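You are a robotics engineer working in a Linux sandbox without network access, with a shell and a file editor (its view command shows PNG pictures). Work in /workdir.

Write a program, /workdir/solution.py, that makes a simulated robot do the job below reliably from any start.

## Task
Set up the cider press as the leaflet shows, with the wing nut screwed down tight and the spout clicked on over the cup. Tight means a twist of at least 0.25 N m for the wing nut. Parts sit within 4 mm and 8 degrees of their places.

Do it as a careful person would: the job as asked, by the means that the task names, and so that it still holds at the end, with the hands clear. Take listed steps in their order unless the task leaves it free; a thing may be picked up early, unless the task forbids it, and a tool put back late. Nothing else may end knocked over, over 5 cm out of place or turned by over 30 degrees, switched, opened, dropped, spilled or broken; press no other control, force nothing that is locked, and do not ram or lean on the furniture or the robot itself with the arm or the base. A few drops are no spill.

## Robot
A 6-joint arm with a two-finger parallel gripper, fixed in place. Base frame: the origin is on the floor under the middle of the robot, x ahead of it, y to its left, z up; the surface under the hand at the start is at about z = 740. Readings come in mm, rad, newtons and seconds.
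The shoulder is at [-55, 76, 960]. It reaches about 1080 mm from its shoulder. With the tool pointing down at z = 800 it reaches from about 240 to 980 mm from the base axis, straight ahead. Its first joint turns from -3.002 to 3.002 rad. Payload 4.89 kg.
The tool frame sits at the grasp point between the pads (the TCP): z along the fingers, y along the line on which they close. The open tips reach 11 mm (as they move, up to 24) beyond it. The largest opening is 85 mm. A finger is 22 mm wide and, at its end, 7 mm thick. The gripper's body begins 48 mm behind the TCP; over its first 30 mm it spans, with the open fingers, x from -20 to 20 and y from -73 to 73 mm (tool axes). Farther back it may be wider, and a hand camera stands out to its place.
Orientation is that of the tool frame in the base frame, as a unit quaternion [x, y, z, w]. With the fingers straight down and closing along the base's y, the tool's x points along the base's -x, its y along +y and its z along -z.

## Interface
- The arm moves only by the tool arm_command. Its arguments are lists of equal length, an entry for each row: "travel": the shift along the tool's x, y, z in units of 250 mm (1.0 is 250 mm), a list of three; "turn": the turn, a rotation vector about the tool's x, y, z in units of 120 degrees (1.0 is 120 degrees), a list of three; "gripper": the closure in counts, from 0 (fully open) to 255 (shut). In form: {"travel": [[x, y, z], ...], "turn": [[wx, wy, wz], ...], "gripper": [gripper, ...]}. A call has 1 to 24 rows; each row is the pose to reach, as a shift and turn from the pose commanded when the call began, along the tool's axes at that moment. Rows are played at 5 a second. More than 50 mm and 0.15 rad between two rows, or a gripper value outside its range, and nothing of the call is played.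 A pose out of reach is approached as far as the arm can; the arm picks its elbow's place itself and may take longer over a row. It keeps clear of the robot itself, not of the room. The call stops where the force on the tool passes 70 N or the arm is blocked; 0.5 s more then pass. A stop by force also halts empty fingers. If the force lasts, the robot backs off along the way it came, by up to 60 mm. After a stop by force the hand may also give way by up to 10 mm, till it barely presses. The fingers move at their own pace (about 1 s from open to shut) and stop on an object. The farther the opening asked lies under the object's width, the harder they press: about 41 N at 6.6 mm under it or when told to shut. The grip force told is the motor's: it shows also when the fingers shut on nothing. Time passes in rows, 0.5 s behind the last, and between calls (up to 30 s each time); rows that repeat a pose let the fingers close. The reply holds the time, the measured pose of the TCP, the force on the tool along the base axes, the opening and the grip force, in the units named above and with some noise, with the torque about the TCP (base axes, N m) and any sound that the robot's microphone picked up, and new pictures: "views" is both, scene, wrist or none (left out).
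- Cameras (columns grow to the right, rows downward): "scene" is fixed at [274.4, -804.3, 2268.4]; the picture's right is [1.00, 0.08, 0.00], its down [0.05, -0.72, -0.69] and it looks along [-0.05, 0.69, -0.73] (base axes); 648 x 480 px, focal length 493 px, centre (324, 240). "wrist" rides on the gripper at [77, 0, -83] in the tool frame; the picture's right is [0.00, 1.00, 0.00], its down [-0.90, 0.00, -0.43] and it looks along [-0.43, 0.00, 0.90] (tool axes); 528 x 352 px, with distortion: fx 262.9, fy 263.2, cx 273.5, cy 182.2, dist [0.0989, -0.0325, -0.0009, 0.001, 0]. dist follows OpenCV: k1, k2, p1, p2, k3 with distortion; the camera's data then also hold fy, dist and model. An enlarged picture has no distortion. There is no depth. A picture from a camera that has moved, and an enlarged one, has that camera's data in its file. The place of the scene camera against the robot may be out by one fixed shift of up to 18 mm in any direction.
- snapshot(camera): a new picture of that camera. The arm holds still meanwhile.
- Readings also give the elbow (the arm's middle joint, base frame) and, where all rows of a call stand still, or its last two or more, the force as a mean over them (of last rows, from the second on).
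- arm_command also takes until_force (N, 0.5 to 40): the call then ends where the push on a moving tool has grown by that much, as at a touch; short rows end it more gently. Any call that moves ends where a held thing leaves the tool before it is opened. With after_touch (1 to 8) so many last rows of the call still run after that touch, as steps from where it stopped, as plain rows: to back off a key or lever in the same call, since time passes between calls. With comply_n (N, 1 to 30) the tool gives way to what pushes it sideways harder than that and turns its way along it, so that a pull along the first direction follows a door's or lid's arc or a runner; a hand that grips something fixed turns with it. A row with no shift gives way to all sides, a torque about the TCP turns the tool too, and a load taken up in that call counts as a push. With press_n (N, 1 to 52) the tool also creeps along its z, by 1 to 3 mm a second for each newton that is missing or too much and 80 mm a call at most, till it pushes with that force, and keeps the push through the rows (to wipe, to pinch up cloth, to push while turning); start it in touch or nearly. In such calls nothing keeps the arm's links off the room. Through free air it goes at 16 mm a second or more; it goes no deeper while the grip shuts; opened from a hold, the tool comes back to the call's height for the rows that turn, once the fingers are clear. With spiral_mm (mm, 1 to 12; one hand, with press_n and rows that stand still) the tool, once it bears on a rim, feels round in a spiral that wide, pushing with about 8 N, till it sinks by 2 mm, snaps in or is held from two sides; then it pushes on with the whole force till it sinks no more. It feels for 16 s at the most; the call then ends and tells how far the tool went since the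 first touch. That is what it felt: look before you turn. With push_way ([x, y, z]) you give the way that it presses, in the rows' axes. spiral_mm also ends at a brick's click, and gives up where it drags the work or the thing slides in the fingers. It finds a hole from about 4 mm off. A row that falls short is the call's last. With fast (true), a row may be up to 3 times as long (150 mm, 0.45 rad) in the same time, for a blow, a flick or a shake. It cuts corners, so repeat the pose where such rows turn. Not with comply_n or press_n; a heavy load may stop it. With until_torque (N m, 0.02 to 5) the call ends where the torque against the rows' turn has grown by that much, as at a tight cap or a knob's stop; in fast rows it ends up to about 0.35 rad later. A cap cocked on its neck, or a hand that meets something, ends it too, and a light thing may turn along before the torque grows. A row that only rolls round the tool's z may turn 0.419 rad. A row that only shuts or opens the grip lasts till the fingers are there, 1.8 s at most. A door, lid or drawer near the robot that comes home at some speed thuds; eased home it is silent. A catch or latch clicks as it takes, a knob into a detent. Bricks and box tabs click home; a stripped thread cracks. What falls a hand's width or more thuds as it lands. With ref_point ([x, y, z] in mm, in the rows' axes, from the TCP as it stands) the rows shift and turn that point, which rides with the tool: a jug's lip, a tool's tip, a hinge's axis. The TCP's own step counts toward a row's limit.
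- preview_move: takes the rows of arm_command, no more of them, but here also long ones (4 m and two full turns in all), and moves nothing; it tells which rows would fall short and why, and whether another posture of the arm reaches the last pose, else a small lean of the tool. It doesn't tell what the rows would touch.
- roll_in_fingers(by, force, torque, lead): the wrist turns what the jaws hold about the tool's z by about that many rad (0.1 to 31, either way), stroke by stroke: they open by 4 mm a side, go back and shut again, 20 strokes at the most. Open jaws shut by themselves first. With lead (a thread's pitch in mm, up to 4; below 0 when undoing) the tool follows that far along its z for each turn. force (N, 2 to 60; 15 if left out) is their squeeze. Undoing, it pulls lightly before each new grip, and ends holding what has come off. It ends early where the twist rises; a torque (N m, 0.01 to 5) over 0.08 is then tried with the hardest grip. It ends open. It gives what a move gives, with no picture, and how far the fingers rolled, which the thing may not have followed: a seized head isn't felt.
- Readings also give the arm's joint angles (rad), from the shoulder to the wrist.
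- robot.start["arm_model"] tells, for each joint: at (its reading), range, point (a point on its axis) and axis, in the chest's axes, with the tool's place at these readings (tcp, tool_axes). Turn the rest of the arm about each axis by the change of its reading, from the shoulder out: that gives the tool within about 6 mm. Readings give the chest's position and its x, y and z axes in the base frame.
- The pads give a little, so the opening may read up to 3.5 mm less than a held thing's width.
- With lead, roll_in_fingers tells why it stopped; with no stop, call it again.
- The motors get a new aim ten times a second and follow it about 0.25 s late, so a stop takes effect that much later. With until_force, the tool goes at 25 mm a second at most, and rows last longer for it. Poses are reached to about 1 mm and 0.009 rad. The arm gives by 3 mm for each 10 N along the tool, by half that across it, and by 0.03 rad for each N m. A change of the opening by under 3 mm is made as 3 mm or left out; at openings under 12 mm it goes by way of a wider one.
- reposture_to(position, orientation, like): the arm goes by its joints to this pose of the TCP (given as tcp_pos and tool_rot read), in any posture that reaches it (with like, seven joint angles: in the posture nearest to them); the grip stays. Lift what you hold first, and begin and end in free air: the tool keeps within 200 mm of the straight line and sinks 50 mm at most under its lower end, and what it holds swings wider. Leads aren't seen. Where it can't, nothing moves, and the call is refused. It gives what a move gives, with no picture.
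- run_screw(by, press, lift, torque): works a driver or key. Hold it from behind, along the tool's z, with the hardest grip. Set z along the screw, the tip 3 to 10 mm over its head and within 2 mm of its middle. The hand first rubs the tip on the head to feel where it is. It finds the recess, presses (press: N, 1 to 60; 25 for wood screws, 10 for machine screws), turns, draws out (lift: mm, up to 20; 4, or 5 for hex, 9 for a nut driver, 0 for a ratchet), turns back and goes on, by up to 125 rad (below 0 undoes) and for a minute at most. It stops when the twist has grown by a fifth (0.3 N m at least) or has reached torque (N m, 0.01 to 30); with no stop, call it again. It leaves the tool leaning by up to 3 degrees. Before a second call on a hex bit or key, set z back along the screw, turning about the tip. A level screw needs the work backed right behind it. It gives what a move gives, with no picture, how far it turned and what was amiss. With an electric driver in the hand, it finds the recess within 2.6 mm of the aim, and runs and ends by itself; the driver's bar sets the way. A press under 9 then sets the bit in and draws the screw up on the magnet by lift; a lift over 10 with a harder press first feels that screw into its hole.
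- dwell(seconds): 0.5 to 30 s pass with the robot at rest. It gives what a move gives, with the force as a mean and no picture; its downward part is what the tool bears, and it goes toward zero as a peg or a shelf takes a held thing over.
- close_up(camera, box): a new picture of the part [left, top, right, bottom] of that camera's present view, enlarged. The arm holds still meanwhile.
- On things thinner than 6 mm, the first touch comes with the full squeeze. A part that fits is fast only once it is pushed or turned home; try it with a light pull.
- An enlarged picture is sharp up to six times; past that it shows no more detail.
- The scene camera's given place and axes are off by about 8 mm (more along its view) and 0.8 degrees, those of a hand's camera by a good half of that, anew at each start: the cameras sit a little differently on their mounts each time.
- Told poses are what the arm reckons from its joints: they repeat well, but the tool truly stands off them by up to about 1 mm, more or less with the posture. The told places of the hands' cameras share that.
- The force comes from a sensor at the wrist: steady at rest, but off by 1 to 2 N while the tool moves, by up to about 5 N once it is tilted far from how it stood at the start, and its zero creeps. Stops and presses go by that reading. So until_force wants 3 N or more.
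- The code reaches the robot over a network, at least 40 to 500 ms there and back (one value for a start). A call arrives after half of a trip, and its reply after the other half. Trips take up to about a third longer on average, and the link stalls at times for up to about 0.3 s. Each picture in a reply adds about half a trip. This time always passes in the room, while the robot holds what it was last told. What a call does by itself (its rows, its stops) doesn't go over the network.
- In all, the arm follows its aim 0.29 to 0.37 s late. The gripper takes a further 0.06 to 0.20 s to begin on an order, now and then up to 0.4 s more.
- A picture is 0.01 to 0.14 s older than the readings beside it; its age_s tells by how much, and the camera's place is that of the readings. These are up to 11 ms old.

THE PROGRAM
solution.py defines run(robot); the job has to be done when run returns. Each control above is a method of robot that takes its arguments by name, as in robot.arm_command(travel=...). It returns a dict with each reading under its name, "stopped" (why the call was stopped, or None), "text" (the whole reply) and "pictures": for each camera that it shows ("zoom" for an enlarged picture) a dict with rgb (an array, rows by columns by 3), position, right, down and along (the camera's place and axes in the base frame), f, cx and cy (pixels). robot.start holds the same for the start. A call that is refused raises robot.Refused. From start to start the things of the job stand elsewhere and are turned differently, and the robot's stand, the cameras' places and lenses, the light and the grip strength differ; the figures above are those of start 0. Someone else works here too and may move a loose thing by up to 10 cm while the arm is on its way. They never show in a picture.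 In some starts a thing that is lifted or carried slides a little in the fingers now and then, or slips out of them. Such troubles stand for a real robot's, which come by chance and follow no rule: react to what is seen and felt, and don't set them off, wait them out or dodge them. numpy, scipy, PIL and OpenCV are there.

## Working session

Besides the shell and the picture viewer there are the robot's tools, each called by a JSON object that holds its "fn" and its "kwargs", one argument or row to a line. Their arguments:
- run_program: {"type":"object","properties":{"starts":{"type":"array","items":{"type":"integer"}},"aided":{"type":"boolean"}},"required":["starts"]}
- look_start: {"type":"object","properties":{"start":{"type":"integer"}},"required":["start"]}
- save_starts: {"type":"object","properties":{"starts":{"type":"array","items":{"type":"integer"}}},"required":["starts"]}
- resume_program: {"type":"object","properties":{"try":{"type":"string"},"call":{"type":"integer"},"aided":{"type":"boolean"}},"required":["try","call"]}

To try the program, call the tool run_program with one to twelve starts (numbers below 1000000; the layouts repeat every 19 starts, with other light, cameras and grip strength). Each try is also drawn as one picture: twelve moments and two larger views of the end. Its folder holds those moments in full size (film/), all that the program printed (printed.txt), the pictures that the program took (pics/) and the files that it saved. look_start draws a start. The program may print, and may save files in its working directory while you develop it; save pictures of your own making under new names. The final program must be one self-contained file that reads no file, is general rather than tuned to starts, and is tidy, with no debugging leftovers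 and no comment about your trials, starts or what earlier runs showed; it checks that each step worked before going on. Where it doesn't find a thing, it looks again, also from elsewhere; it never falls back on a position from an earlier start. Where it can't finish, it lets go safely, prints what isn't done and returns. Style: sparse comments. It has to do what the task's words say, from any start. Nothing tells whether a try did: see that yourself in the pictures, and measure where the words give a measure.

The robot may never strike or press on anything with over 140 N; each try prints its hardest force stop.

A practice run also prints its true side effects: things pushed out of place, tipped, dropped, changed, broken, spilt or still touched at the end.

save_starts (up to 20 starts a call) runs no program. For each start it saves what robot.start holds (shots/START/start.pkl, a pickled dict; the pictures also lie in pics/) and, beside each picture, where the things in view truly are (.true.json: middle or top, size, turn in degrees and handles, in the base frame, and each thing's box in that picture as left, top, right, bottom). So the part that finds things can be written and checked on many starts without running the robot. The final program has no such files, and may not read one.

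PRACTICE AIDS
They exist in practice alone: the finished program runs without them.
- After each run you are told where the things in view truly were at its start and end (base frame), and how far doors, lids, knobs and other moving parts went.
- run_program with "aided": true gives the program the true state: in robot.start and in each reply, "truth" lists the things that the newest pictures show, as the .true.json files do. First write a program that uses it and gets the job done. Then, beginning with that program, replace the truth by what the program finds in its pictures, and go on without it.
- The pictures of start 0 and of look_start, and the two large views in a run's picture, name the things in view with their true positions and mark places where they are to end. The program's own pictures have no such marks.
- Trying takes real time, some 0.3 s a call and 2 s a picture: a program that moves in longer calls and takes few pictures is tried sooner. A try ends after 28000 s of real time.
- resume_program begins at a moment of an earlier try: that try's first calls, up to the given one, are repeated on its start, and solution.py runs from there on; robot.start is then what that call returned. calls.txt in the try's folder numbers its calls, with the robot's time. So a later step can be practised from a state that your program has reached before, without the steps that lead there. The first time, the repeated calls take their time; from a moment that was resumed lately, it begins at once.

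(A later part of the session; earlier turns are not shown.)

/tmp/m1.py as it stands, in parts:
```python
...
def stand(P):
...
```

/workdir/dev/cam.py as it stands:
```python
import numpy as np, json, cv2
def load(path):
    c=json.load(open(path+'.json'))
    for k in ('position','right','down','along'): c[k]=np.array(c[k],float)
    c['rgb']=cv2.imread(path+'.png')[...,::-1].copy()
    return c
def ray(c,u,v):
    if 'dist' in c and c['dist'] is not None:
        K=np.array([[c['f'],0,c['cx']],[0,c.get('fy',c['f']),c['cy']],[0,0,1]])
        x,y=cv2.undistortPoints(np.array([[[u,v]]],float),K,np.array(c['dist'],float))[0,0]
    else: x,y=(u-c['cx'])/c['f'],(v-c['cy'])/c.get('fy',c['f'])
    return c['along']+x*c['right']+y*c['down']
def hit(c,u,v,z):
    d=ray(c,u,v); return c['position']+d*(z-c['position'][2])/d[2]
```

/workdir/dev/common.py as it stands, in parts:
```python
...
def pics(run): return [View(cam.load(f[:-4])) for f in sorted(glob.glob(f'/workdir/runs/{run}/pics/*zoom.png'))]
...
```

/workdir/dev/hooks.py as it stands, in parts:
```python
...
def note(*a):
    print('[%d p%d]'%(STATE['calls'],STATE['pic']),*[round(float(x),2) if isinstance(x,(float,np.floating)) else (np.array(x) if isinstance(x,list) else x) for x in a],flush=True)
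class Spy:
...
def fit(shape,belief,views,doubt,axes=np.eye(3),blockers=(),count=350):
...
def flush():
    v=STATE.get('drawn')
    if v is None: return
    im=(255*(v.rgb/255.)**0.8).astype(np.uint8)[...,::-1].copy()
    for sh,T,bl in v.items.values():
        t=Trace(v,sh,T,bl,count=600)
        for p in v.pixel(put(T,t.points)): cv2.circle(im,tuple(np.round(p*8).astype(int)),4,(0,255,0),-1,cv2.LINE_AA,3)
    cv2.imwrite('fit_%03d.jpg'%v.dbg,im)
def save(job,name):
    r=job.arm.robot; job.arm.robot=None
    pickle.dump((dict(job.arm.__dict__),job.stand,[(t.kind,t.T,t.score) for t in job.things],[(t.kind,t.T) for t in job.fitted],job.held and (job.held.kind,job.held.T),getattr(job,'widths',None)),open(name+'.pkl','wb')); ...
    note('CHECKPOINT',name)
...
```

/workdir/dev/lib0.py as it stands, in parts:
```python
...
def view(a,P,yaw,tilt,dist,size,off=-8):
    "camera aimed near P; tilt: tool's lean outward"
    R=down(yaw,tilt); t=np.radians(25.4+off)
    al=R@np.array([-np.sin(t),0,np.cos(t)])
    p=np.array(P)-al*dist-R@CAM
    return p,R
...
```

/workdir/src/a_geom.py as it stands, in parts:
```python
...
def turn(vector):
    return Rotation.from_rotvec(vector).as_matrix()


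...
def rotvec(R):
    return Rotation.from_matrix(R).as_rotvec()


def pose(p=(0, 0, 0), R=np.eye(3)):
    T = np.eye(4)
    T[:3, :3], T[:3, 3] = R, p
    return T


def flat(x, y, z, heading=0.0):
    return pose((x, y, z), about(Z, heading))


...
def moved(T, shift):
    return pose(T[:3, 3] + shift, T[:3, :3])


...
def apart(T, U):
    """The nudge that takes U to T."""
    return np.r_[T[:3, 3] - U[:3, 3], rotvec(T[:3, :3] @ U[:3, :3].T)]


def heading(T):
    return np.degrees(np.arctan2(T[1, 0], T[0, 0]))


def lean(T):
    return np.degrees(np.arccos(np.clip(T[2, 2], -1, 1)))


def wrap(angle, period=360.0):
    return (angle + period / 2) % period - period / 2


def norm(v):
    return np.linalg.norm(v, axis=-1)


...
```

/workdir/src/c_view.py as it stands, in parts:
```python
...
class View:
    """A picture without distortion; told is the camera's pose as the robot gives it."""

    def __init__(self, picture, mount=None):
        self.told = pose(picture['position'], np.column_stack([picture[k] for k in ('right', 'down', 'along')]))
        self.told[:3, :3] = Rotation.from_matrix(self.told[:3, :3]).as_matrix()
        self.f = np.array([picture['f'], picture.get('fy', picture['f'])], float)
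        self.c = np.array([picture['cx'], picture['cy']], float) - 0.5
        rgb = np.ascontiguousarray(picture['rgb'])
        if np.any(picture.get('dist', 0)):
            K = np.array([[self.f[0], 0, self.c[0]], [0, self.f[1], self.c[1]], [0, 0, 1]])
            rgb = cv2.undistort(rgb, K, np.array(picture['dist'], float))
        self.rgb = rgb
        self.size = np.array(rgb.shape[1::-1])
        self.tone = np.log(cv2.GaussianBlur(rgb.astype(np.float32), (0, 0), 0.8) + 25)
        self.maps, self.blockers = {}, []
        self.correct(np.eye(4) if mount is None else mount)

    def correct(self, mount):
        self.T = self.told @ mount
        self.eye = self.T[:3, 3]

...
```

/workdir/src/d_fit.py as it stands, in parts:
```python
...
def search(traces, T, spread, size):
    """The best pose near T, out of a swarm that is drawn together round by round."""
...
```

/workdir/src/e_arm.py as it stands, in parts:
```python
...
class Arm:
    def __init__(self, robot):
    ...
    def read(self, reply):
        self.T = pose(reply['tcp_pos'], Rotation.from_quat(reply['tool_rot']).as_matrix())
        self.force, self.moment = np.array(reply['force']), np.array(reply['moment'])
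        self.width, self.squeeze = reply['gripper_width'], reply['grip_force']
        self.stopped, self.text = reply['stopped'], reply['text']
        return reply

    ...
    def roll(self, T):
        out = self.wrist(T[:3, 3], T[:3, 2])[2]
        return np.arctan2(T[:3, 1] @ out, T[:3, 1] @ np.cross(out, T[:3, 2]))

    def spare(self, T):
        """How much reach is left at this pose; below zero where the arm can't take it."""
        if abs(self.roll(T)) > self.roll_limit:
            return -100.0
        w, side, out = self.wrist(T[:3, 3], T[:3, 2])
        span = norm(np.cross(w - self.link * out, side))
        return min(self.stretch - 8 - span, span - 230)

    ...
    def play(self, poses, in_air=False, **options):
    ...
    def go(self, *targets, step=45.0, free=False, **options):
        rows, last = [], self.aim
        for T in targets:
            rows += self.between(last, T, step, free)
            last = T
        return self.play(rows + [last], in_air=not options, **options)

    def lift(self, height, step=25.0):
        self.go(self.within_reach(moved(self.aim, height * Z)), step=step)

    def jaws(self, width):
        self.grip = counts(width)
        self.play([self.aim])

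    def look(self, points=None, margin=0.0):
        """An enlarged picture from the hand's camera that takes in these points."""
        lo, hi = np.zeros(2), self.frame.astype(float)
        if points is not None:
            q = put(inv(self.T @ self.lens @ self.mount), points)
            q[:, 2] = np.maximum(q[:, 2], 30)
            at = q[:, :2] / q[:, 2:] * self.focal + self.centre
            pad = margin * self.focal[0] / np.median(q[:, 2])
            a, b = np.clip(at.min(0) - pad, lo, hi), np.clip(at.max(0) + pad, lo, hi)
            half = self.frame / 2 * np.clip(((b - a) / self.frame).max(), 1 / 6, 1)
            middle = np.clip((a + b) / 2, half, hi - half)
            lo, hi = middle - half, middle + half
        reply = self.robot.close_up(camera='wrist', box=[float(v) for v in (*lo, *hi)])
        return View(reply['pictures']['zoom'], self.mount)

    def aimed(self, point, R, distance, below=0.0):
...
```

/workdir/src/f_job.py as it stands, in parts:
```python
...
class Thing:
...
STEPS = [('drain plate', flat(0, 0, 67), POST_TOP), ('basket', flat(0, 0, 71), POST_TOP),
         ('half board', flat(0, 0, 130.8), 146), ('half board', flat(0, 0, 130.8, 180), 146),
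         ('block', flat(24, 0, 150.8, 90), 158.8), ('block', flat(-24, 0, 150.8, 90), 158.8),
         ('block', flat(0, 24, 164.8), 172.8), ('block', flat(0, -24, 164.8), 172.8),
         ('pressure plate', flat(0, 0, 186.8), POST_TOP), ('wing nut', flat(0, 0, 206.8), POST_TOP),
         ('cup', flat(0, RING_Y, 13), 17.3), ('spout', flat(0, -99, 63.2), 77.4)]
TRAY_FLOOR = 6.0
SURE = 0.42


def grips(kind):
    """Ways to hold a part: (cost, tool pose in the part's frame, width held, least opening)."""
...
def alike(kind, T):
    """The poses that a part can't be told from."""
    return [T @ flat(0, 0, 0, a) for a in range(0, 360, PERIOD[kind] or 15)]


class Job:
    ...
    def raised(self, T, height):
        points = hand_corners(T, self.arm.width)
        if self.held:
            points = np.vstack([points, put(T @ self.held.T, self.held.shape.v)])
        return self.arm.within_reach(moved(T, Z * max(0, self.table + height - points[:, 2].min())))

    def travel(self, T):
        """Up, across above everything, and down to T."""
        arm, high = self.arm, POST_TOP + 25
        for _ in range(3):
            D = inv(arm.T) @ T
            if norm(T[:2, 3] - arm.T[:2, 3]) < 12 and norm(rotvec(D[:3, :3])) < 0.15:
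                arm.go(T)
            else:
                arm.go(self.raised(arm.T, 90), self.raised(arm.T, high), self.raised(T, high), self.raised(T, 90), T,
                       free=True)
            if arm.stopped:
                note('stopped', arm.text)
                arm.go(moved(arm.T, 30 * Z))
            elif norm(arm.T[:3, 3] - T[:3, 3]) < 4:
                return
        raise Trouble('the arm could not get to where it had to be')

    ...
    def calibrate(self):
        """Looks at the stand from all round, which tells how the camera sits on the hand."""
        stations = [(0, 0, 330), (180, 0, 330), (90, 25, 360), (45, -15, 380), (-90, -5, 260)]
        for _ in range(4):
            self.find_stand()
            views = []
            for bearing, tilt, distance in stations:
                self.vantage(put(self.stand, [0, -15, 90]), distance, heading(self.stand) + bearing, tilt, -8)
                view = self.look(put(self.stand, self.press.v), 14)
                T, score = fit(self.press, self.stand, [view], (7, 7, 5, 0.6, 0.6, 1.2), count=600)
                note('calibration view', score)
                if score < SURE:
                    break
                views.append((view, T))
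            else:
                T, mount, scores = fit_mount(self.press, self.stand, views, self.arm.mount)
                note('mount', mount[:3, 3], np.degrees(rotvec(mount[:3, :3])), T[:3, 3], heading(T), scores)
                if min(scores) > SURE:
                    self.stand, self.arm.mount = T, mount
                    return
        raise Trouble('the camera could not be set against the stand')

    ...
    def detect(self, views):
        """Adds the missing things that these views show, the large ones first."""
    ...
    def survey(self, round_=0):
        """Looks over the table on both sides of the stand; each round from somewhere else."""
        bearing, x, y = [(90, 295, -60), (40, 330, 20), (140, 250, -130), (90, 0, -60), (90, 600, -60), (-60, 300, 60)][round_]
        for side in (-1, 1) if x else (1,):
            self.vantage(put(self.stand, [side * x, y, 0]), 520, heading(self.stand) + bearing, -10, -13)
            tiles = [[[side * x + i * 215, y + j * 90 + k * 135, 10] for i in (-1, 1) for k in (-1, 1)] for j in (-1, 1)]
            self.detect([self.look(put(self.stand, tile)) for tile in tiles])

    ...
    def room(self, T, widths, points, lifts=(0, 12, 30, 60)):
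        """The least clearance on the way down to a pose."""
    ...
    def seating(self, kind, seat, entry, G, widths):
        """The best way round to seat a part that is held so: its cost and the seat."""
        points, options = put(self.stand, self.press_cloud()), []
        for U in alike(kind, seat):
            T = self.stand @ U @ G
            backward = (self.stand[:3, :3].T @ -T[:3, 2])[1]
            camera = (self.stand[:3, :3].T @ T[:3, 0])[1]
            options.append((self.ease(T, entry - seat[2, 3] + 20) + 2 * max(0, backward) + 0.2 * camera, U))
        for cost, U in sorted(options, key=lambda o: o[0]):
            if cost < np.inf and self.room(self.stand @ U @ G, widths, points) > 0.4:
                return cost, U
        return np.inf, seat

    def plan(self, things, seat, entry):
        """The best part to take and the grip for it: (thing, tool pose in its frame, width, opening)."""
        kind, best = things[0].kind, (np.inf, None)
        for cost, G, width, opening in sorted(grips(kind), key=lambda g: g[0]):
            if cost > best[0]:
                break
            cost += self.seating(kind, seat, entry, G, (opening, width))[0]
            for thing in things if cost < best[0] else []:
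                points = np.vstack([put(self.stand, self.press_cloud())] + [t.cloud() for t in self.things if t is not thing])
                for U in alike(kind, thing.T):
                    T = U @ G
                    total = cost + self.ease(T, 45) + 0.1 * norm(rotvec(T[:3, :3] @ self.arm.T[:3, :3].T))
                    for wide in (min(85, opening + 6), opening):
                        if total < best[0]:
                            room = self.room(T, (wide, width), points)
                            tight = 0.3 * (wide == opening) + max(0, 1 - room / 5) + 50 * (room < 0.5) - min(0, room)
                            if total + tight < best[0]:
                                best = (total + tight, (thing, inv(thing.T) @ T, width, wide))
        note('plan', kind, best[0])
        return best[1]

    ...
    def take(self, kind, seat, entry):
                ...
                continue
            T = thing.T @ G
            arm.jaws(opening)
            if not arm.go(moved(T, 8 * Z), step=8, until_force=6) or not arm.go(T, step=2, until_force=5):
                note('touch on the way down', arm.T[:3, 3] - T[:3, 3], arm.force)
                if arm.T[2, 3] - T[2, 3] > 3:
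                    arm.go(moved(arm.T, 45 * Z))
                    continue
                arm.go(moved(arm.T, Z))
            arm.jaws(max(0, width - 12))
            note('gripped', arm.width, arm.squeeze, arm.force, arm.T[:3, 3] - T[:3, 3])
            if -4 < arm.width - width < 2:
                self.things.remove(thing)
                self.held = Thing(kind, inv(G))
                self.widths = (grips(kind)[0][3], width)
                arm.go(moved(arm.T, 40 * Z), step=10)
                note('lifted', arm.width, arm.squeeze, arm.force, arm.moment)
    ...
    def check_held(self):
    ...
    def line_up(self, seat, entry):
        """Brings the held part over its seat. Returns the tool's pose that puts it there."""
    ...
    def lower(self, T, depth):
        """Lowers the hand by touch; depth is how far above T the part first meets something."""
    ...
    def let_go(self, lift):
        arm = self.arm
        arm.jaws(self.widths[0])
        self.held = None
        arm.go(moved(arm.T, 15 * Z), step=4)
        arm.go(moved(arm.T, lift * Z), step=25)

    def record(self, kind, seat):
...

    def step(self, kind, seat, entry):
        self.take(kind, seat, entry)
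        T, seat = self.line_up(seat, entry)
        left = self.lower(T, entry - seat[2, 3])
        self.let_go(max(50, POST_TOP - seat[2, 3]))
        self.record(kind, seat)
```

{"fn": "resume_program", "kwargs": {
  "try": "009_start0",
  "call": 252
}}

```text
start 0: the program ran to its end; ended at 1050 s after 273 calls; force stops 0; side effects: cider nut is still touched; picture: runs/012_start0/film.png
truly, at the start (base frame, mm): cider press stand middle [614.0, 317.0, 852.0], turned -45.0 degrees; drain plate middle [421.0, 414.0, 756.0], turned -45.0 degrees; apple pulp basket middle [412.0, 582.0, 783.0], turned -45.0 degrees; half board middle [818.0, 228.0, 760.0], turned -45.0 degrees; half board middle [914.0, 132.0, 760.0], turned -45.0 degrees; press block middle [690.0, 163.0, 757.0], turned 45.0 degrees; press block middle [724.0, 129.0, 757.0], turned 45.0 degrees; press block middle [746.0, 50.0, 757.0], turned -24.0 degrees; press block middle [815.0, 141.0, 757.0], turned 147.0 degrees; pressure plate middle [872.0, 45.0, 756.0], turned -45.0 degrees; cider cup middle [552.0, 511.0, 766.0], turned 120.0 degrees; wing nut middle [822.0, -89.0, 754.0], turned -3.0 degrees; juice spout middle [270.0, 487.0, 758.0], turned 22.0 degrees; painted tray middle [412.0, 504.0, 747.0], turned -45.0 degrees; coffee jug middle [337.0, 973.0, 975.0], turned 45.0 degrees
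truly, at the end (base frame, mm): cider press stand middle [612.0, 317.0, 852.0], turned -45.0 degrees; drain plate middle [636.0, 340.0, 818.0], turned -45.0 degrees; apple pulp basket middle [636.0, 340.0, 849.0], turned -44.0 degrees; half board middle [658.0, 363.0, 885.0], turned -45.0 degrees; half board middle [615.0, 319.0, 885.0], turned 135.0 degrees; press block middle [653.0, 358.0, 916.0], turned 135.0 degrees; press block middle [620.0, 358.0, 902.0], turned 45.0 degrees; press block middle [619.0, 324.0, 916.0], turned -45.0 degrees; press block middle [653.0, 324.0, 902.0], turned -135.0 degrees; pressure plate middle [637.0, 341.0, 937.0], turned 44.0 degrees; cider cup middle [552.0, 511.0, 766.0], turned 120.0 degrees; wing nut middle [636.0, 341.0, 961.0], turned -6.0 degrees; juice spout middle [270.0, 487.0, 758.0], turned 22.0 degrees; cider press leaflet middle [864.0, 571.0, 873.0], turned -34.0 degrees; painted tray middle [412.0, 504.0, 747.0], turned -45.0 degrees; painted tray middle [801.0, 115.0, 747.0], turned -45.0 degrees
p5] slow 117 117.08 -0.95 [ 7.5 -1.3 -0.1] [ 0.85  0.   -0.01]
[235 p5] slow 120 119.83 -1.05 [7.9 0.6 0.5] [-0.75  0.   -0.01]
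[236 p5] slow 123 123.04 -1.05 [9.3 3.  0.7] [-0.93  0.03  0.05]
[237 p5] slow 126 126.03 -1.05 [ 9.9  4.1 -0.2] [-0.7   0.05  0.09]
[238 p5] slow 129 129.01 -1.15 [8.  0.4 0.2] [-0.45  0.16  0.04]
[239 p5] slow 132 132.01 -1.15 [10.7  3.6  0.1] [-0.72  0.17  0.06]
[240 p5] slow 135 134.79 -1.15 [11.9  4.5 -0.3] [ 0.23 -0.19  0.07]
[241 p5] slow 138 138.03 -1.15 [7.1 0.6 0. ] [ 0.88 -0.38  0.05]
[242 p5] slow 141 140.82 -1.15 [10.5  2.8  0.1] [-0.04 -0.03  0.07]
[243 p5] slow 144 143.87 -1.15 [ 9.5  1.7 -0.1] [0.02 0.11 0.08]
[244 p5] slow 147 146.93 -1.15 [ 7.7 -1.4  0. ] [ 0.13 -0.07  0.08]
[245 p5] slow 150 150.13 -1.25 [ 7.4 -1.8  0. ] [ 0.19 -0.16  0.08]
[246 p5] slow 153 152.74 -1.25 [10.4 -0.5  0.1] [ 0.08 -0.09  0.07]
[247 p5] slow 156 156.11 -1.25 [11.8 -0.7  0. ] [0.19 0.01 0.07]
[248 p5] slow 159 159.05 -1.25 [10.5 -1.5  0.1] [ 0.26 -0.24  0.08]
[249 p5] slow 162 161.88 -1.25 [10.2 -2.2  0.2] [ 0.43 -0.28  0.06]
[250 p5] slow 165 165.07 -1.25 [ 7.5 -1.4  0.4] [ 0.4 -0.5  0.1]
[251 p5] slow 168 167.95 -1.25 [ 7.8 -1.5  0.5] [-0.04  0.22  0.05]
[252 p5] slow 171 171.02 -1.25 [ 8.1 -1.1  0. ] [-0.07  0.24  0.08]
[253 p5] slow 174 173.94 -1.25 [ 6.2 -1.8  0.3] [ 0.35 -0.45  0.1 ]
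[254 p5] slow 177 176.91 -1.25 [ 6.5 -1.2 -0.2] [-0.03  0.31  0.12]
[255 p5] slow 180 179.84 -1.35 [ 9.2 -0.4  0.3] [-0.06  0.22  0.14]
[259 p5] closed 74.1 [-5.7 -1.3  1.5] [ 0.16 -0.53  0.03] [0.   0.02 0.01] [-1.98  0.68  1.59]
[259 p5] CHECKPOINT t12
[260 p5] slow 3 2.77 0.25 [-4.8  1.6  3.9] [-0.11  0.5   0.13]
[261 p5] slow 6 5.66 0.15 [-4.6  1.3  0.7] [ 0.24 -0.56  0.11]
[262 p5] slow 9 8.72 0.15 [-6.8  1.5  2.8] [ 0.12 -0.59  0.13]
[263 p5] slow 12 11.83 0.15 [-5.8  1.3  4.8] [-0.21  0.54  0.2 ]
[264 p5] slow 15 14.7 0.15 [-6.7  0.9  3.5] [ 0.15 -0.5   0.2 ]
[265 p5] slow 18 17.47 0.05 [-7.8  0.4  5.6] [0.04 0.   0.26]
[266 p5] slow 21 20.64 0.05 [-2.   2.1  0.2] [ 0.15 -0.25  0.29]
[267 p5] slow 24 23.33 0.05 [-7.6  0.4  4.8] [ 0.06 -0.18  0.33]
[268 p5] slow 27 26.49 0.05 [-7.3  0.3  5.6] [ 0.06 -0.18  0.4 ]
[269 p5] slow 30 29.0 0.05 [-6.9  3.8  5.1] [ 0.   -0.17  0.45]
[270 p5] slow 33 32.0 -0.05 [-5.2  4.4  4.4] [-0.05  0.4   0.55]
[271 p5] slow 36 35.08 -0.05 [-6.4  4.2  3.2] [-0.07 -0.46  0.53]
[272 p5] slow 39 37.93 -0.05 [-1.9  4.4  4.9] [0.11 0.57 0.69]
[273 p6] held [0.18 2.42 0.94] [ 0.88 -0.09 -1.23] 0.86
[273 p6] nut z 206.27
```

```bash
cd /workdir; grep -v slow runs/012_start0/printed.txt | cut -c1-150; grep slow runs/012_start0/printed.txt | awk 'NR%8==1' | cut -c1-100
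```

```text
[6 p1] held [0.03 0.12 0.25] [-0.09 -0.14 -0.04] 0.83
[7 p2] stand [ 0.01  0.04 -0.26] -45.4 0.03 0.64
[9 p2] lower 19.6 [ 0.12  0.38 19.95] [ 0.   0.  -0.7] [-0.01  0.    0.05] None
[10 p2] lower 8.6 [-0.28  0.28 10.65] [0.  0.1 0.5] [-0.01  0.09  0.06] stopped in row 8: the force on the tool changed by as much as was asked; the c
[12 p2] stroke 0 [2.98 0.45 1.69] [7.  1.6 4.5] [ 0.08 -0.12  0.08] None
[13 p3] held [ 1.92 -2.38 -0.5 ] [ 0.02  0.33 -0.09] 0.84
[13 p3] nut z 10.05 9.65
[17 p3] closed 73.6 [-2.3 -0.8  1.4] [-0.09  0.05  0.05] [-0.03 -0.01  0.03] [ 0.02 -0.32  0.49]
[19 p3] stroke 1 [2.38 1.35 1.79] [7.8 4.7 4.3] [-0.16  0.45  0.1 ] None
[23 p3] closed 74.1 [-2.  -1.3  1.4] [-0.02  0.09  0.04] [0.   0.02 0.04] [-0.28 -0.02  0.49]
[25 p3] stroke 2 [2.88 0.85 0.59] [13.1  6.4  0.5] [-0.11  0.39  0.07] None
[29 p3] closed 73.6 [-0.1  0.   1.3] [ 0.02 -0.03  0.03] [ 0.01 -0.02  0.04] [-0.48  0.18  0.59]
[31 p3] stroke 3 [2.78 0.65 0.49] [7.3 1.5 4.7] [0.03 0.04 0.09] None
[32 p4] held [-0.2  -0.05  0.04] [ 0.07 -0.05  0.04] 0.86
[32 p4] nut z 7.32 6.65
[36 p4] closed 74.1 [-0.5 -0.6  2.7] [0.02 0.08 0.01] [ 0.05 -0.03  0.04] [-0.08 -0.62  0.99]
[38 p4] stroke 4 [2.58 1.35 1.09] [10.6  5.8  0.5] [-0.2   0.61  0.11] None
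[42 p4] closed 74.1 [-1.1 -0.7  1.3] [-0.01  0.07  0.04] [-0.01  0.    0.03] [ 0.02 -0.22  0.59]
[44 p4] stroke 5 [2.58 1.35 0.89] [7.  4.8 1.8] [ 0.13 -0.13  0.09] None
[48 p4] closed 74.1 [-1.2 -0.7  1.5] [-0.04  0.02  0.04] [ 0.   -0.01  0.03] [-0.18 -0.12  0.49]
[50 p4] stroke 6 [2.68 1.05 0.69] [7.9 4.6 3.9] [ 0.08 -0.08  0.1 ] None
[51 p5] held [-0.33 -0.17 -0.25] [-0.02 -0.03 -0.53] 0.87
[51 p5] nut z 4.77 3.65
[55 p5] closed 74.1 [-3.  -1.4  1.4] [-0.04  0.03  0.03] [ 0.04 -0.11  0.02] [ 0.02 -0.42  0.49]
[57 p5] stroke 7 [2.28 0.95 0.59] [10.4  6.5  0. ] [-0.1   0.29  0.09] None
[61 p5] closed 74.1 [-1.7 -1.2  1.4] [0.   0.06 0.04] [ 0.03 -0.02  0.04] [-0.38 -0.12  0.39]
[63 p5] stroke 8 [2.78 0.75 0.59] [11.1  6.   0.3] [ 0.   -0.01  0.08] None
[67 p5] closed 74.1 [-5.  -2.6  3.1] [ 0.07 -0.2   0.04] [ 0.02 -0.05  0.03] [ 0.02 -0.52  0.39]
[67 p5] CHECKPOINT t9
[131 p5] closed 74.1 [-1.6 -0.7  3.1] [-0.06  0.19  0.07] [-0.03  0.03  0.04] [-1.08  0.68  1.49]
[131 p5] CHECKPOINT t10
[195 p5] closed 74.1 [-2.4 -1.2  3.4] [-0.25  0.59  0.02] [-0.04  0.04  0.03] [-1.68  0.68  1.19]
[195 p5] CHECKPOINT t11
[259 p5] closed 74.1 [-5.7 -1.3  1.5] [ 0.16 -0.53  0.03] [0.   0.02 0.01] [-1.98  0.68  1.59]
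[259 p5] CHECKPOINT t12
[273 p6] held [0.18 2.42 0.94] [ 0.88 -0.09 -1.23] 0.86
[273 p6] nut z 206.27
[68 p5] slow 3 2.93 2.05 [1.8 0.1 1.7] [-0.12  0.45  0.06]
[76 p5] slow 27 26.81 2.15 [ 1.9 -0.1  0. ] [0.07 0.14 0.07]
[84 p5] slow 51 50.93 2.05 [-0.5  3.   0.3] [ 0.04 -0.16  0.08]
[92 p5] slow 75 74.87 1.05 [-1.   7.6  1.8] [0.3  0.14 0.04]
[100 p5] slow 99 98.88 1.15 [5.4 8.8 0.2] [-0.8  -0.37  0.1 ]
[108 p5] slow 123 122.82 1.05 [ 7.7  9.4 -0.1] [ 0.08 -0.11  0.1 ]
[116 p5] slow 147 146.8 0.85 [8.4 4.7 0. ] [ 0.29 -0.27  0.09]
[124 p5] slow 171 170.72 0.75 [10.2  5.2  0.4] [ 0.14 -0.13  0.11]
[136 p5] slow 15 14.79 2.05 [2.5 3.3 0.9] [0.   0.07 0.07]
[144 p5] slow 39 38.73 1.95 [5.7 6.6 1. ] [0.07 0.03 0.08]
[152 p5] slow 63 62.97 1.75 [ 9.8  6.5 -0.5] [-0.1  -0.12  0.01]
[160 p5] slow 87 86.87 0.35 [8.7 8.8 0.1] [0.29 0.14 0.06]
[168 p5] slow 111 110.89 -0.25 [9.9 6.1 0.1] [-0.96 -0.19  0.06]
[176 p5] slow 135 134.9 0.05 [14.6  3.1  0. ] [-0.05 -0.1   0.06]
[184 p5] slow 159 158.65 -0.05 [13.1  2.7  0.2] [0.02 0.03 0.09]
[196 p5] slow 3 2.67 0.85 [-3.7 -0.7  0.8] [ 0.2  -0.55  0.07]
[204 p5] slow 27 26.81 0.75 [-2.6  2.5  2.6] [-0.03 -0.15  0.06]
[212 p5] slow 51 50.78 0.55 [3.  6.3 1.3] [-0.02  0.13  0.07]
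[220 p5] slow 75 74.87 0.05 [2.5 8.1 2.6] [0.09 0.13 0.07]
[228 p5] slow 99 98.88 -0.75 [ 8.3  7.5 -0.3] [-0.02 -0.06  0.06]
[236 p5] slow 123 123.04 -1.05 [9.3 3.  0.7] [-0.93  0.03  0.05]
[244 p5] slow 147 146.93 -1.15 [ 7.7 -1.4  0. ] [ 0.13 -0.07  0.08]
[252 p5] slow 171 171.02 -1.25 [ 8.1 -1.1  0. ] [-0.07  0.24  0.08]
[264 p5] slow 15 14.7 0.15 [-6.7  0.9  3.5] [ 0.15 -0.5   0.2 ]
[272 p5] slow 39 37.93 -0.05 [-1.9  4.4  4.9] [0.11 0.57 0.69]
```

```bash
cd /workdir; cat > /tmp/t6.py <<'E'
exec(open('/workdir/dev/common.py').read())
import re
for run in sys.argv[1:]:
    V=pics(run); L=open(f'/workdir/runs/{run}/log.txt').read().split('\n'); k=0; T=None
    for a,b in zip(L[::2],L[1::2]):
        if 'close_up' in a:
            D=inv(T)@V[k].told; k+=1
            if k==1: D0=D
            print(k,T[:3,3],round(heading(T)),round(180-lean(T)),D[:3,3],np.degrees(rotvec(D[:3,:3]@D0[:3,:3].T)), 'world',T[:3,:3]@(D[:3,3]-[77,0,-83]))
        else:
            T=pose(eval(re.search(r'tcp_pos: (\[.*?\])',b)[1]),Rotation.from_quat(eval(re.search(r'tool_rot: (\[.*?\])',b)[1])).as_matrix())
E
python3 /tmp/t6.py 012_start0 008_start0 | awk 'NR<=12 || NR%4==0'
```

```text
1 [ 638.2  340.2 1014.8] -61 1 [ 75.92   1.24 -82.74] [0. 0. 0.] world [-1.61  0.34 -0.24]
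2 [ 638.2  340.2 1014.8] -61 1 [ 75.92   1.24 -82.74] [ 0. -0. -0.] world [-1.61  0.34 -0.24]
3 [637.4 340.9 986.2] 119 1 [ 78.    -1.14 -83.04] [-0.08 -0.18  0.1 ] world [-1.48  0.32  0.02]
4 [637.2 341.1 983.5] 119 1 [ 77.74  -0.98 -83.08] [ 0.01 -0.21  0.14] world [-1.22  0.16  0.06]
5 [637.1 341.5 980.7] 119 1 [ 77.85  -1.14 -83.12] [ 0.11 -0.2   0.07] world [-1.41  0.2   0.1 ]
6 [636.1 340.5 976.3] -99 1 [ 77.07   1.67 -82.75] [0.04 0.03 0.12] world [-1.67  0.19 -0.22]
1 [ 692.3  264.9 1201.4] -160 12 [ 78.14   0.8  -82.89] [0. 0. 0.] world [-1.34  0.36  0.13]
2 [ 614.2  351.  1062.1] 135 0 [ 77.87  -1.1  -83.01] [-0.11 -0.06 -0.08] world [-1.4  -0.16  0.02]
3 [ 644.1  321.9 1062.5] -45 0 [ 75.74   1.15 -83.06] [-0.03  0.05 -0.09] world [-1.7   0.09  0.06]
4 [ 532.   239.3 1052.5] -135 25 [ 77.76   1.16 -83.42] [ 0.08 -0.03 -0.1 ] world [-1.43  0.21  0.06]
5 [ 667.1  335.6 1109.3] 180 15 [ 78.53   0.2  -82.56] [-0.01 -0.15 -0.06] world [-1.59  0.2  -0.03]
6 [618.9 325.9 994.2] 45 5 [ 75.7   -1.2  -83.36] [-0.11 -0.07 -0.14] world [-1.78 -0.08  0.24]
10 [ 786.4  112.9 1165.7] -136 6 [ 77.82   1.68 -83.01] [ 0.09 -0.04 -0.07] world [-1.76  0.62 -0.02]
14 [ 625.8  330.  1009.5] -135 33 [ 77.59   1.35 -83.19] [ 0.01  0.   -0.16] world [-1.37  0.54 -0.17]
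18 [ 695.   339.1 1060.2] -81 28 [ 76.49   1.17 -82.56] [-0.02  0.03 -0.16] world [-1.26  0.47 -0.14]
22 [ 694.2  337.7 1064. ] -85 28 [ 76.63   1.32 -82.67] [-0.02  0.01 -0.09] world [-1.36  0.35 -0.12]
26 [635.8 376.2 941. ] -45 18 [ 75.8    0.77 -83.23] [-0.14  0.02 -0.12] world [-1.4   0.32 -0.15]
30 [637.7 305.8 940.8] 135 18 [ 77.92  -1.17 -82.6 ] [-0.05 -0.09 -0.08] world [-1.53 -0.11 -0.11]
34 [838.9 123.6 827. ] 146 18 [ 78.25  -0.45 -82.77] [ 0.02 -0.11 -0.08] world [-1.3   0.33  0.17]
38 [675.9 344.3 944.8] -134 18 [ 77.83   1.41 -82.55] [ 0.03 -0.1  -0.12] world [-1.65  0.34 -0.15]
42 [641.  378.9 946. ] -135 18 [ 77.65   1.   -82.89] [-0.02  0.06 -0.16] world [-1.17  0.25  0.1 ]
46 [ 643.  379. 1018.] -135 17 [ 77.74   1.25 -82.95] [ 0.05 -0.12 -0.06] world [-1.39  0.38  0.17]
50 [632.2 379.  960.7] -46 18 [ 75.48   0.97 -83.21] [-0.17  0.01 -0.07] world [-1.75  0.4  -0.27]
54 [641.7 300.5 959.9] 135 18 [ 78.09  -0.87 -82.93] [-0.08 -0.14 -0.04] world [-1.37  0.14  0.27]
58 [870.1  45.2 822.7] 135 0 [ 78.19  -1.14 -83.13] [-0.06 -0.2  -0.04] world [-1.65  0.03  0.13]
```

```bash
cd /workdir; python3 - <<'E'
s=open('/workdir/src/e_arm.py').read()
s=s.replace('''        return View(reply['pictures']['zoom'], self.mount)
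''','''        view = View(reply['pictures']['zoom'])
        # The camera's told place may be shifted against the tool's; only its axes are taken as told.
        view.told[:3, 3] = self.T[:3, 3] + view.told[:3, :3] @ self.lens[:3, :3].T @ self.lens[:3, 3]
        view.correct(self.mount)
        return view
''')
open('/workdir/src/e_arm.py','w').write(s)
s=open('/workdir/src/c_view.py').read()
s=s.replace("def __init__(self, picture, mount=None):","def __init__(self, picture):").replace("self.correct(np.eye(4) if mount is None else mount)","self.correct(np.eye(4))")
open('/workdir/src/c_view.py','w').write(s)

s=open('/workdir/src/f_job.py').read()
s=s.replace("""            D = inv(arm.T) @ T
            if norm(T[:2, 3] - arm.T[:2, 3]) < 12 and norm(rotvec(D[:3, :3])) < 0.15:
                arm.go(T)
            else:
                arm.go(self.raised(arm.T, 90), self.raised(arm.T, high), self.raised(T, high), self.raised(T, 90), T,
                       free=True)""","""            d = apart(T, arm.aim)
            if norm(d[:2]) < 12 and norm(d[3:]) < 0.15:
                arm.go(T)
            else:
                arm.go(self.raised(arm.aim, 90), self.raised(arm.aim, high), self.raised(T, high), self.raised(T, 90), T,
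                       free=True)""")
import re
s=re.sub(r"arm\.go\(moved\(arm\.T, (\w+) \* Z\)(, step=\d+)?\)",r"arm.lift(\1\2)",s).replace("arm.go(moved(arm.T, Z))","arm.lift(1)")
s=s.replace("""        for side in (-1, 1) if x else (1,):""","""        views = []
        for side in (-1, 1) if x else (1,):""").replace("""            self.detect([self.look(put(self.stand, tile)) for tile in tiles])""","""            views += [self.look(put(self.stand, tile)) for tile in tiles]
        self.detect(views)""")
a=s.index("        for cost, U in sorted(options"); b=s.index("    def plan(")
s=s[:a]+'''        best = (np.inf, seat)
        for cost, U in sorted(options, key=lambda o: o[0]):
            if cost < best[0]:
                cost += 3 * max(0, 0.8 - self.room(self.stand @ U @ G, widths, points))
                best = min(best, (cost, U), key=lambda b: b[0])
        return best

'''+s[b:]
s=s.replace("""        for U in alike(kind, seat):
            T = self.stand @ U @ G
""","""        for U in alike('cup' if kind == 'wing nut' else kind, seat):
            T = self.stand @ U @ G
""").replace("""2 * max(0, backward) + 0.2 * camera, U))""","""2 * max(0, backward) + 0.2 * camera
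                            + (kind == 'wing nut') * abs(self.arm.roll(T) + 1.7), U))""")
a=s.index("    def step(")
s=s[:a]+'''    def stroke(self, axis, seated, push):
        """Turns the gripped nut by up to half a turn. Returns whether it is tight."""
        arm, done = self.arm, 0.0
        start = arm.aim

        def turned(angle):
            return axis @ flat(0, 0, -PITCH * angle / 360 - push * min(1, angle / 20), -angle) @ inv(axis) @ start

        most = 0
        while most < 180 and arm.spare(turned(most + 4)) > 0 and arm.roll(turned(most + 4)) > arm.roll(turned(most)):
            most += 4
        while done < most - 1:
            twist = arm.moment[2] - self.no_twist
            near = axis[2, 3] - seated - PITCH * done / 360 < 1.2
            span = min(most - done, (45 if near else 90) if twist < 0.17 else np.clip((TWIST - twist) / 0.03, 3, 10))
            rows = [turned(a) for a in np.linspace(done, done + span, int(span / (4 if near else 7)) + 2)[1:]]
            arm.play(rows + rows[-1:], until_torque=0.25)
            done = 90 + wrap(heading(start) - heading(arm.aim) - 90)
            note('twist', done, arm.T[:3, 3] - arm.aim[:3, 3], arm.force, arm.moment, self.no_twist, bool(arm.stopped))
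            if arm.moment[2] - self.no_twist > TWIST:
                arm.read(arm.robot.dwell(seconds=0.5))
                if arm.moment[2] - self.no_twist > TWIST - 0.05:
                    return True
        return False

    def screw(self, T):
        """Screws the nut down from the post's end, taking a new grip for each half turn."""
        arm, seated = self.arm, (T @ self.held.T)[2, 3]
        N = arm.aim @ self.held.T
        nut, G, width = Thing('wing nut', N), *grips('wing nut')[0][1:3]
        for k in range(24):
            tight = self.stroke(flat(*N[:3, 3]), seated, 1.2 * (N[2, 3] - seated > 9))
            N = arm.T @ self.held.T
            arm.jaws(85)
            self.held = None
            self.no_twist = arm.moment[2]
            N, score = fit(nut.shape, N, [self.look(put(N, nut.shape.v), 8)], (1, 1, 1, 0.5, 0.5, 3), count=600)
            note('nut', N[:3, 3] - [*self.stand[:2, 3], seated], lean(N), score)
            if tight:
                return N[2, 3] - seated < 2
            N = min(alike('wing nut', flat(*N[:3, 3], heading(N))), key=lambda U: abs(arm.roll(U @ G) + 1.35))
            arm.go(N @ G)
            self.no_twist = (self.no_twist + arm.moment[2]) / 2
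            arm.jaws(width - 12)
            note('regrip', arm.width, arm.force, arm.T[:3, 3] - arm.aim[:3, 3])
            self.held = Thing('wing nut', inv(G))

    def step(self, kind, seat, entry):
        self.take(kind, seat, entry)
        T, seat = self.line_up(seat, entry)
        self.no_twist = self.arm.moment[2]
        left = self.lower(T, entry - seat[2, 3])
        if kind == 'wing nut':
            note('screwed', self.screw(T))
            seat = flat(*seat[:3, 3], heading(inv(self.stand) @ self.arm.T) + 90)
        if kind == 'spout':
            save(self, 'sp')
            for i in range(14):
                self.arm.play([moved(self.arm.aim, -Z)] * 2)
                note('push', self.arm.T[:3, 3] - T[:3, 3], self.arm.force, self.arm.moment, self.arm.text.split('|')[-1][-150:])
                if self.arm.force[2] > 30 or 'click' in self.arm.text:
                    break
            self.check_held()
            return
        self.let_go(max(50, POST_TOP - seat[2, 3]))
        self.record(kind, seat)
'''
s=s.replace("SURE = 0.42\n","SURE = 0.42\nPITCH = 1.75\nTWIST = 0.5\n").replace("206.8","206.5")
open('/workdir/src/f_job.py','w').write(s)
E
grep -n "arm.T\b" src/f_job.py | grep "go(" ; cat > solution.py <<'E'
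exec(open('/workdir/dev/hooks.py').read())
def run(robot):
    job=Job(Spy(robot))
    try:
        job.calibrate(); job.survey(); save(job,'s0')
        for i,st in enumerate(STEPS):
            job.step(*st); save(job,'s%d'%(i+1))
    finally: flush()
E
```

```text
(no output)
```

{"fn": "run_program", "kwargs": {
  "starts": [1]
}}

```text
start 1: the program crashed; ended at 114 s after 56 calls; force stops 0; side effects: cider basket is still touched; picture: runs/013_start1/film.png
truly, at the start (base frame, mm): cider press stand middle [649.0, 282.0, 852.0], turned -45.0 degrees; drain plate middle [423.0, 379.0, 756.0], turned -52.0 degrees; apple pulp basket middle [435.0, 547.0, 783.0], turned -52.0 degrees; half board middle [853.0, 193.0, 760.0], turned -45.0 degrees; half board middle [949.0, 97.0, 760.0], turned -45.0 degrees; press block middle [725.0, 127.0, 757.0], turned 45.0 degrees; press block middle [729.0, 84.0, 757.0], turned -132.0 degrees; press block middle [813.0, 81.0, 757.0], turned -152.0 degrees; press block middle [827.0, 26.0, 757.0], turned 45.0 degrees; pressure plate middle [907.0, 9.0, 756.0], turned -45.0 degrees; cider cup middle [544.0, 473.0, 766.0], turned 115.0 degrees; wing nut middle [708.0, -16.0, 754.0], turned -33.0 degrees; juice spout middle [352.0, 471.0, 758.0], turned -135.0 degrees
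truly, at the end (base frame, mm): cider press stand middle [649.0, 282.0, 852.0], turned -45.0 degrees; drain plate middle [673.0, 306.0, 818.0], turned -53.0 degrees; apple pulp basket middle [679.0, 303.0, 1003.0], turned -40.0 degrees; half board middle [853.0, 193.0, 760.0], turned -45.0 degrees; half board middle [949.0, 97.0, 760.0], turned -45.0 degrees; press block middle [725.0, 127.0, 757.0], turned 45.0 degrees; press block middle [729.0, 84.0, 757.0], turned -132.0 degrees; press block middle [813.0, 81.0, 757.0], turned -152.0 degrees; press block middle [827.0, 26.0, 757.0], turned 45.0 degrees; pressure plate middle [907.0, 9.0, 756.0], turned -45.0 degrees; wing nut middle [708.0, -16.0, 754.0], turned -33.0 degrees; cider press leaflet middle [891.0, 499.0, 873.0], turned -44.0 degrees; painted tray middle [836.0, 80.0, 747.0], turned -45.0 degrees
 block [307.58 -86.8   16.95] 0.66
[21 p10] found block [ 195.73 -114.81   17.37] 0.62
[21 p10] found wing nut [ 252.26 -200.77   14.61] 0.62
[21 p10] found spout [-343.48 -111.15   18.18] 0.76
[21 p10] CHECKPOINT s0
[21 p10] plan drain plate -0.1
[23 p11] refit drain plate 0.7 0.72 0.64 -0.27 [-0.35  0.17 -0.36]
[23 p11] plan drain plate -0.17
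[25 p12] refit drain plate 0.67 0.68 0.34 -0.33 [ 0.38 -0.13 -0.15]
[25 p12] refit drain plate 0.65 0.66 0.34 -0.3 [-0.12  0.09  0.02]
[29 p12] gripped 21.7 24.1 [ 0.8 -2.3 -0.3] [-0.08 -0.28 -0.18]
[30 p12] lifted 21.7 24.0 [ 0.8 -2.3 -3.1] [ 0.3  -0.02  0.15]
[32 p13] held [-0.2   0.32 -0.15] [0.27 0.1  0.28] 0.71
[33 p14] stand [-0.65  0.51  0.38] -45.42 0.01 0.57
[33 p14] off [-1.01  0.4   0.15] [ 0.29 -0.06  0.63]
[35 p14] lower 159.4 [  0.23  -0.26 159.71] [ 1.1 -2.4 -1.8] [0.27 0.1  0.18] None
[36 p14] lower 148.4 [  0.13   0.04 148.41] [ 1.1 -2.5 -2.1] [0.28 0.09 0.19] None
[38 p14] lower 4 [-0.07  0.44  4.11] [ 1.  -2.1 -1.7] [0.2  0.09 0.16] None
[39 p14] lower -3 [-0.07  0.54  0.61] [ 1.  -2.7 -0.4] [0.23 0.07 0.19] stopped in row 8: the force on the tool changed by as much as was asked; the commanded pose now lies on the row's line, as far along as the tool got
[44 p15] stand [-0.26  0.28  0.73] -45.47 0.07 0.53
[44 p15] seated drain plate [-0.48 -0.21  0.31] 0.68 -0.0 0.78
[44 p15] CHECKPOINT s1
[44 p15] plan basket 0.08
[46 p16] refit basket 0.65 0.65 0.12 -0.25 [-1.16 -0.34 -0.47]
[46 p16] plan basket -0.0
[48 p17] refit basket 0.56 0.56 0.24 -0.65 [ 0.09 -0.02 -0.29]
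[48 p17] refit basket 0.59 0.6 0.25 -0.54 [-0.2   0.17  0.03]
[52 p17] gripped 6.8 23.9 [-0.1 -2.4  0.6] [ 0.53  0.3  -0.27]
[53 p17] lifted 8.7 23.3 [-0.1 -2.8 -5.2] [ 0.35 -0.28 -0.01]
[55 p18] held [ 1.77 -0.68 -0.37] [-1.51 -0.   -1.16] 0.19
[55 p18] held [-0.7  -0.63  2.33] [-1.54 -4.15 -4.56] 0.26
[56 p19] stand [-0.11  0.03  0.01] -45.19 0.03 0.36
Traceback (most recent call last):
  File "solution.py", line 7, in run
    job.step(*st); save(job,'s%d'%(i+1))
    ~~~~~~~~^^^^^
  File "/workdir/src/f_job.py", line 473, in step
    T, seat = self.line_up(seat, entry)
              ~~~~~~~~~~~~^^^^^^^^^^^^^
  File "/workdir/src/f_job.py", line 383, in line_up
    raise Trouble('stand lost')
<run_path>.Trouble: stand lost
```

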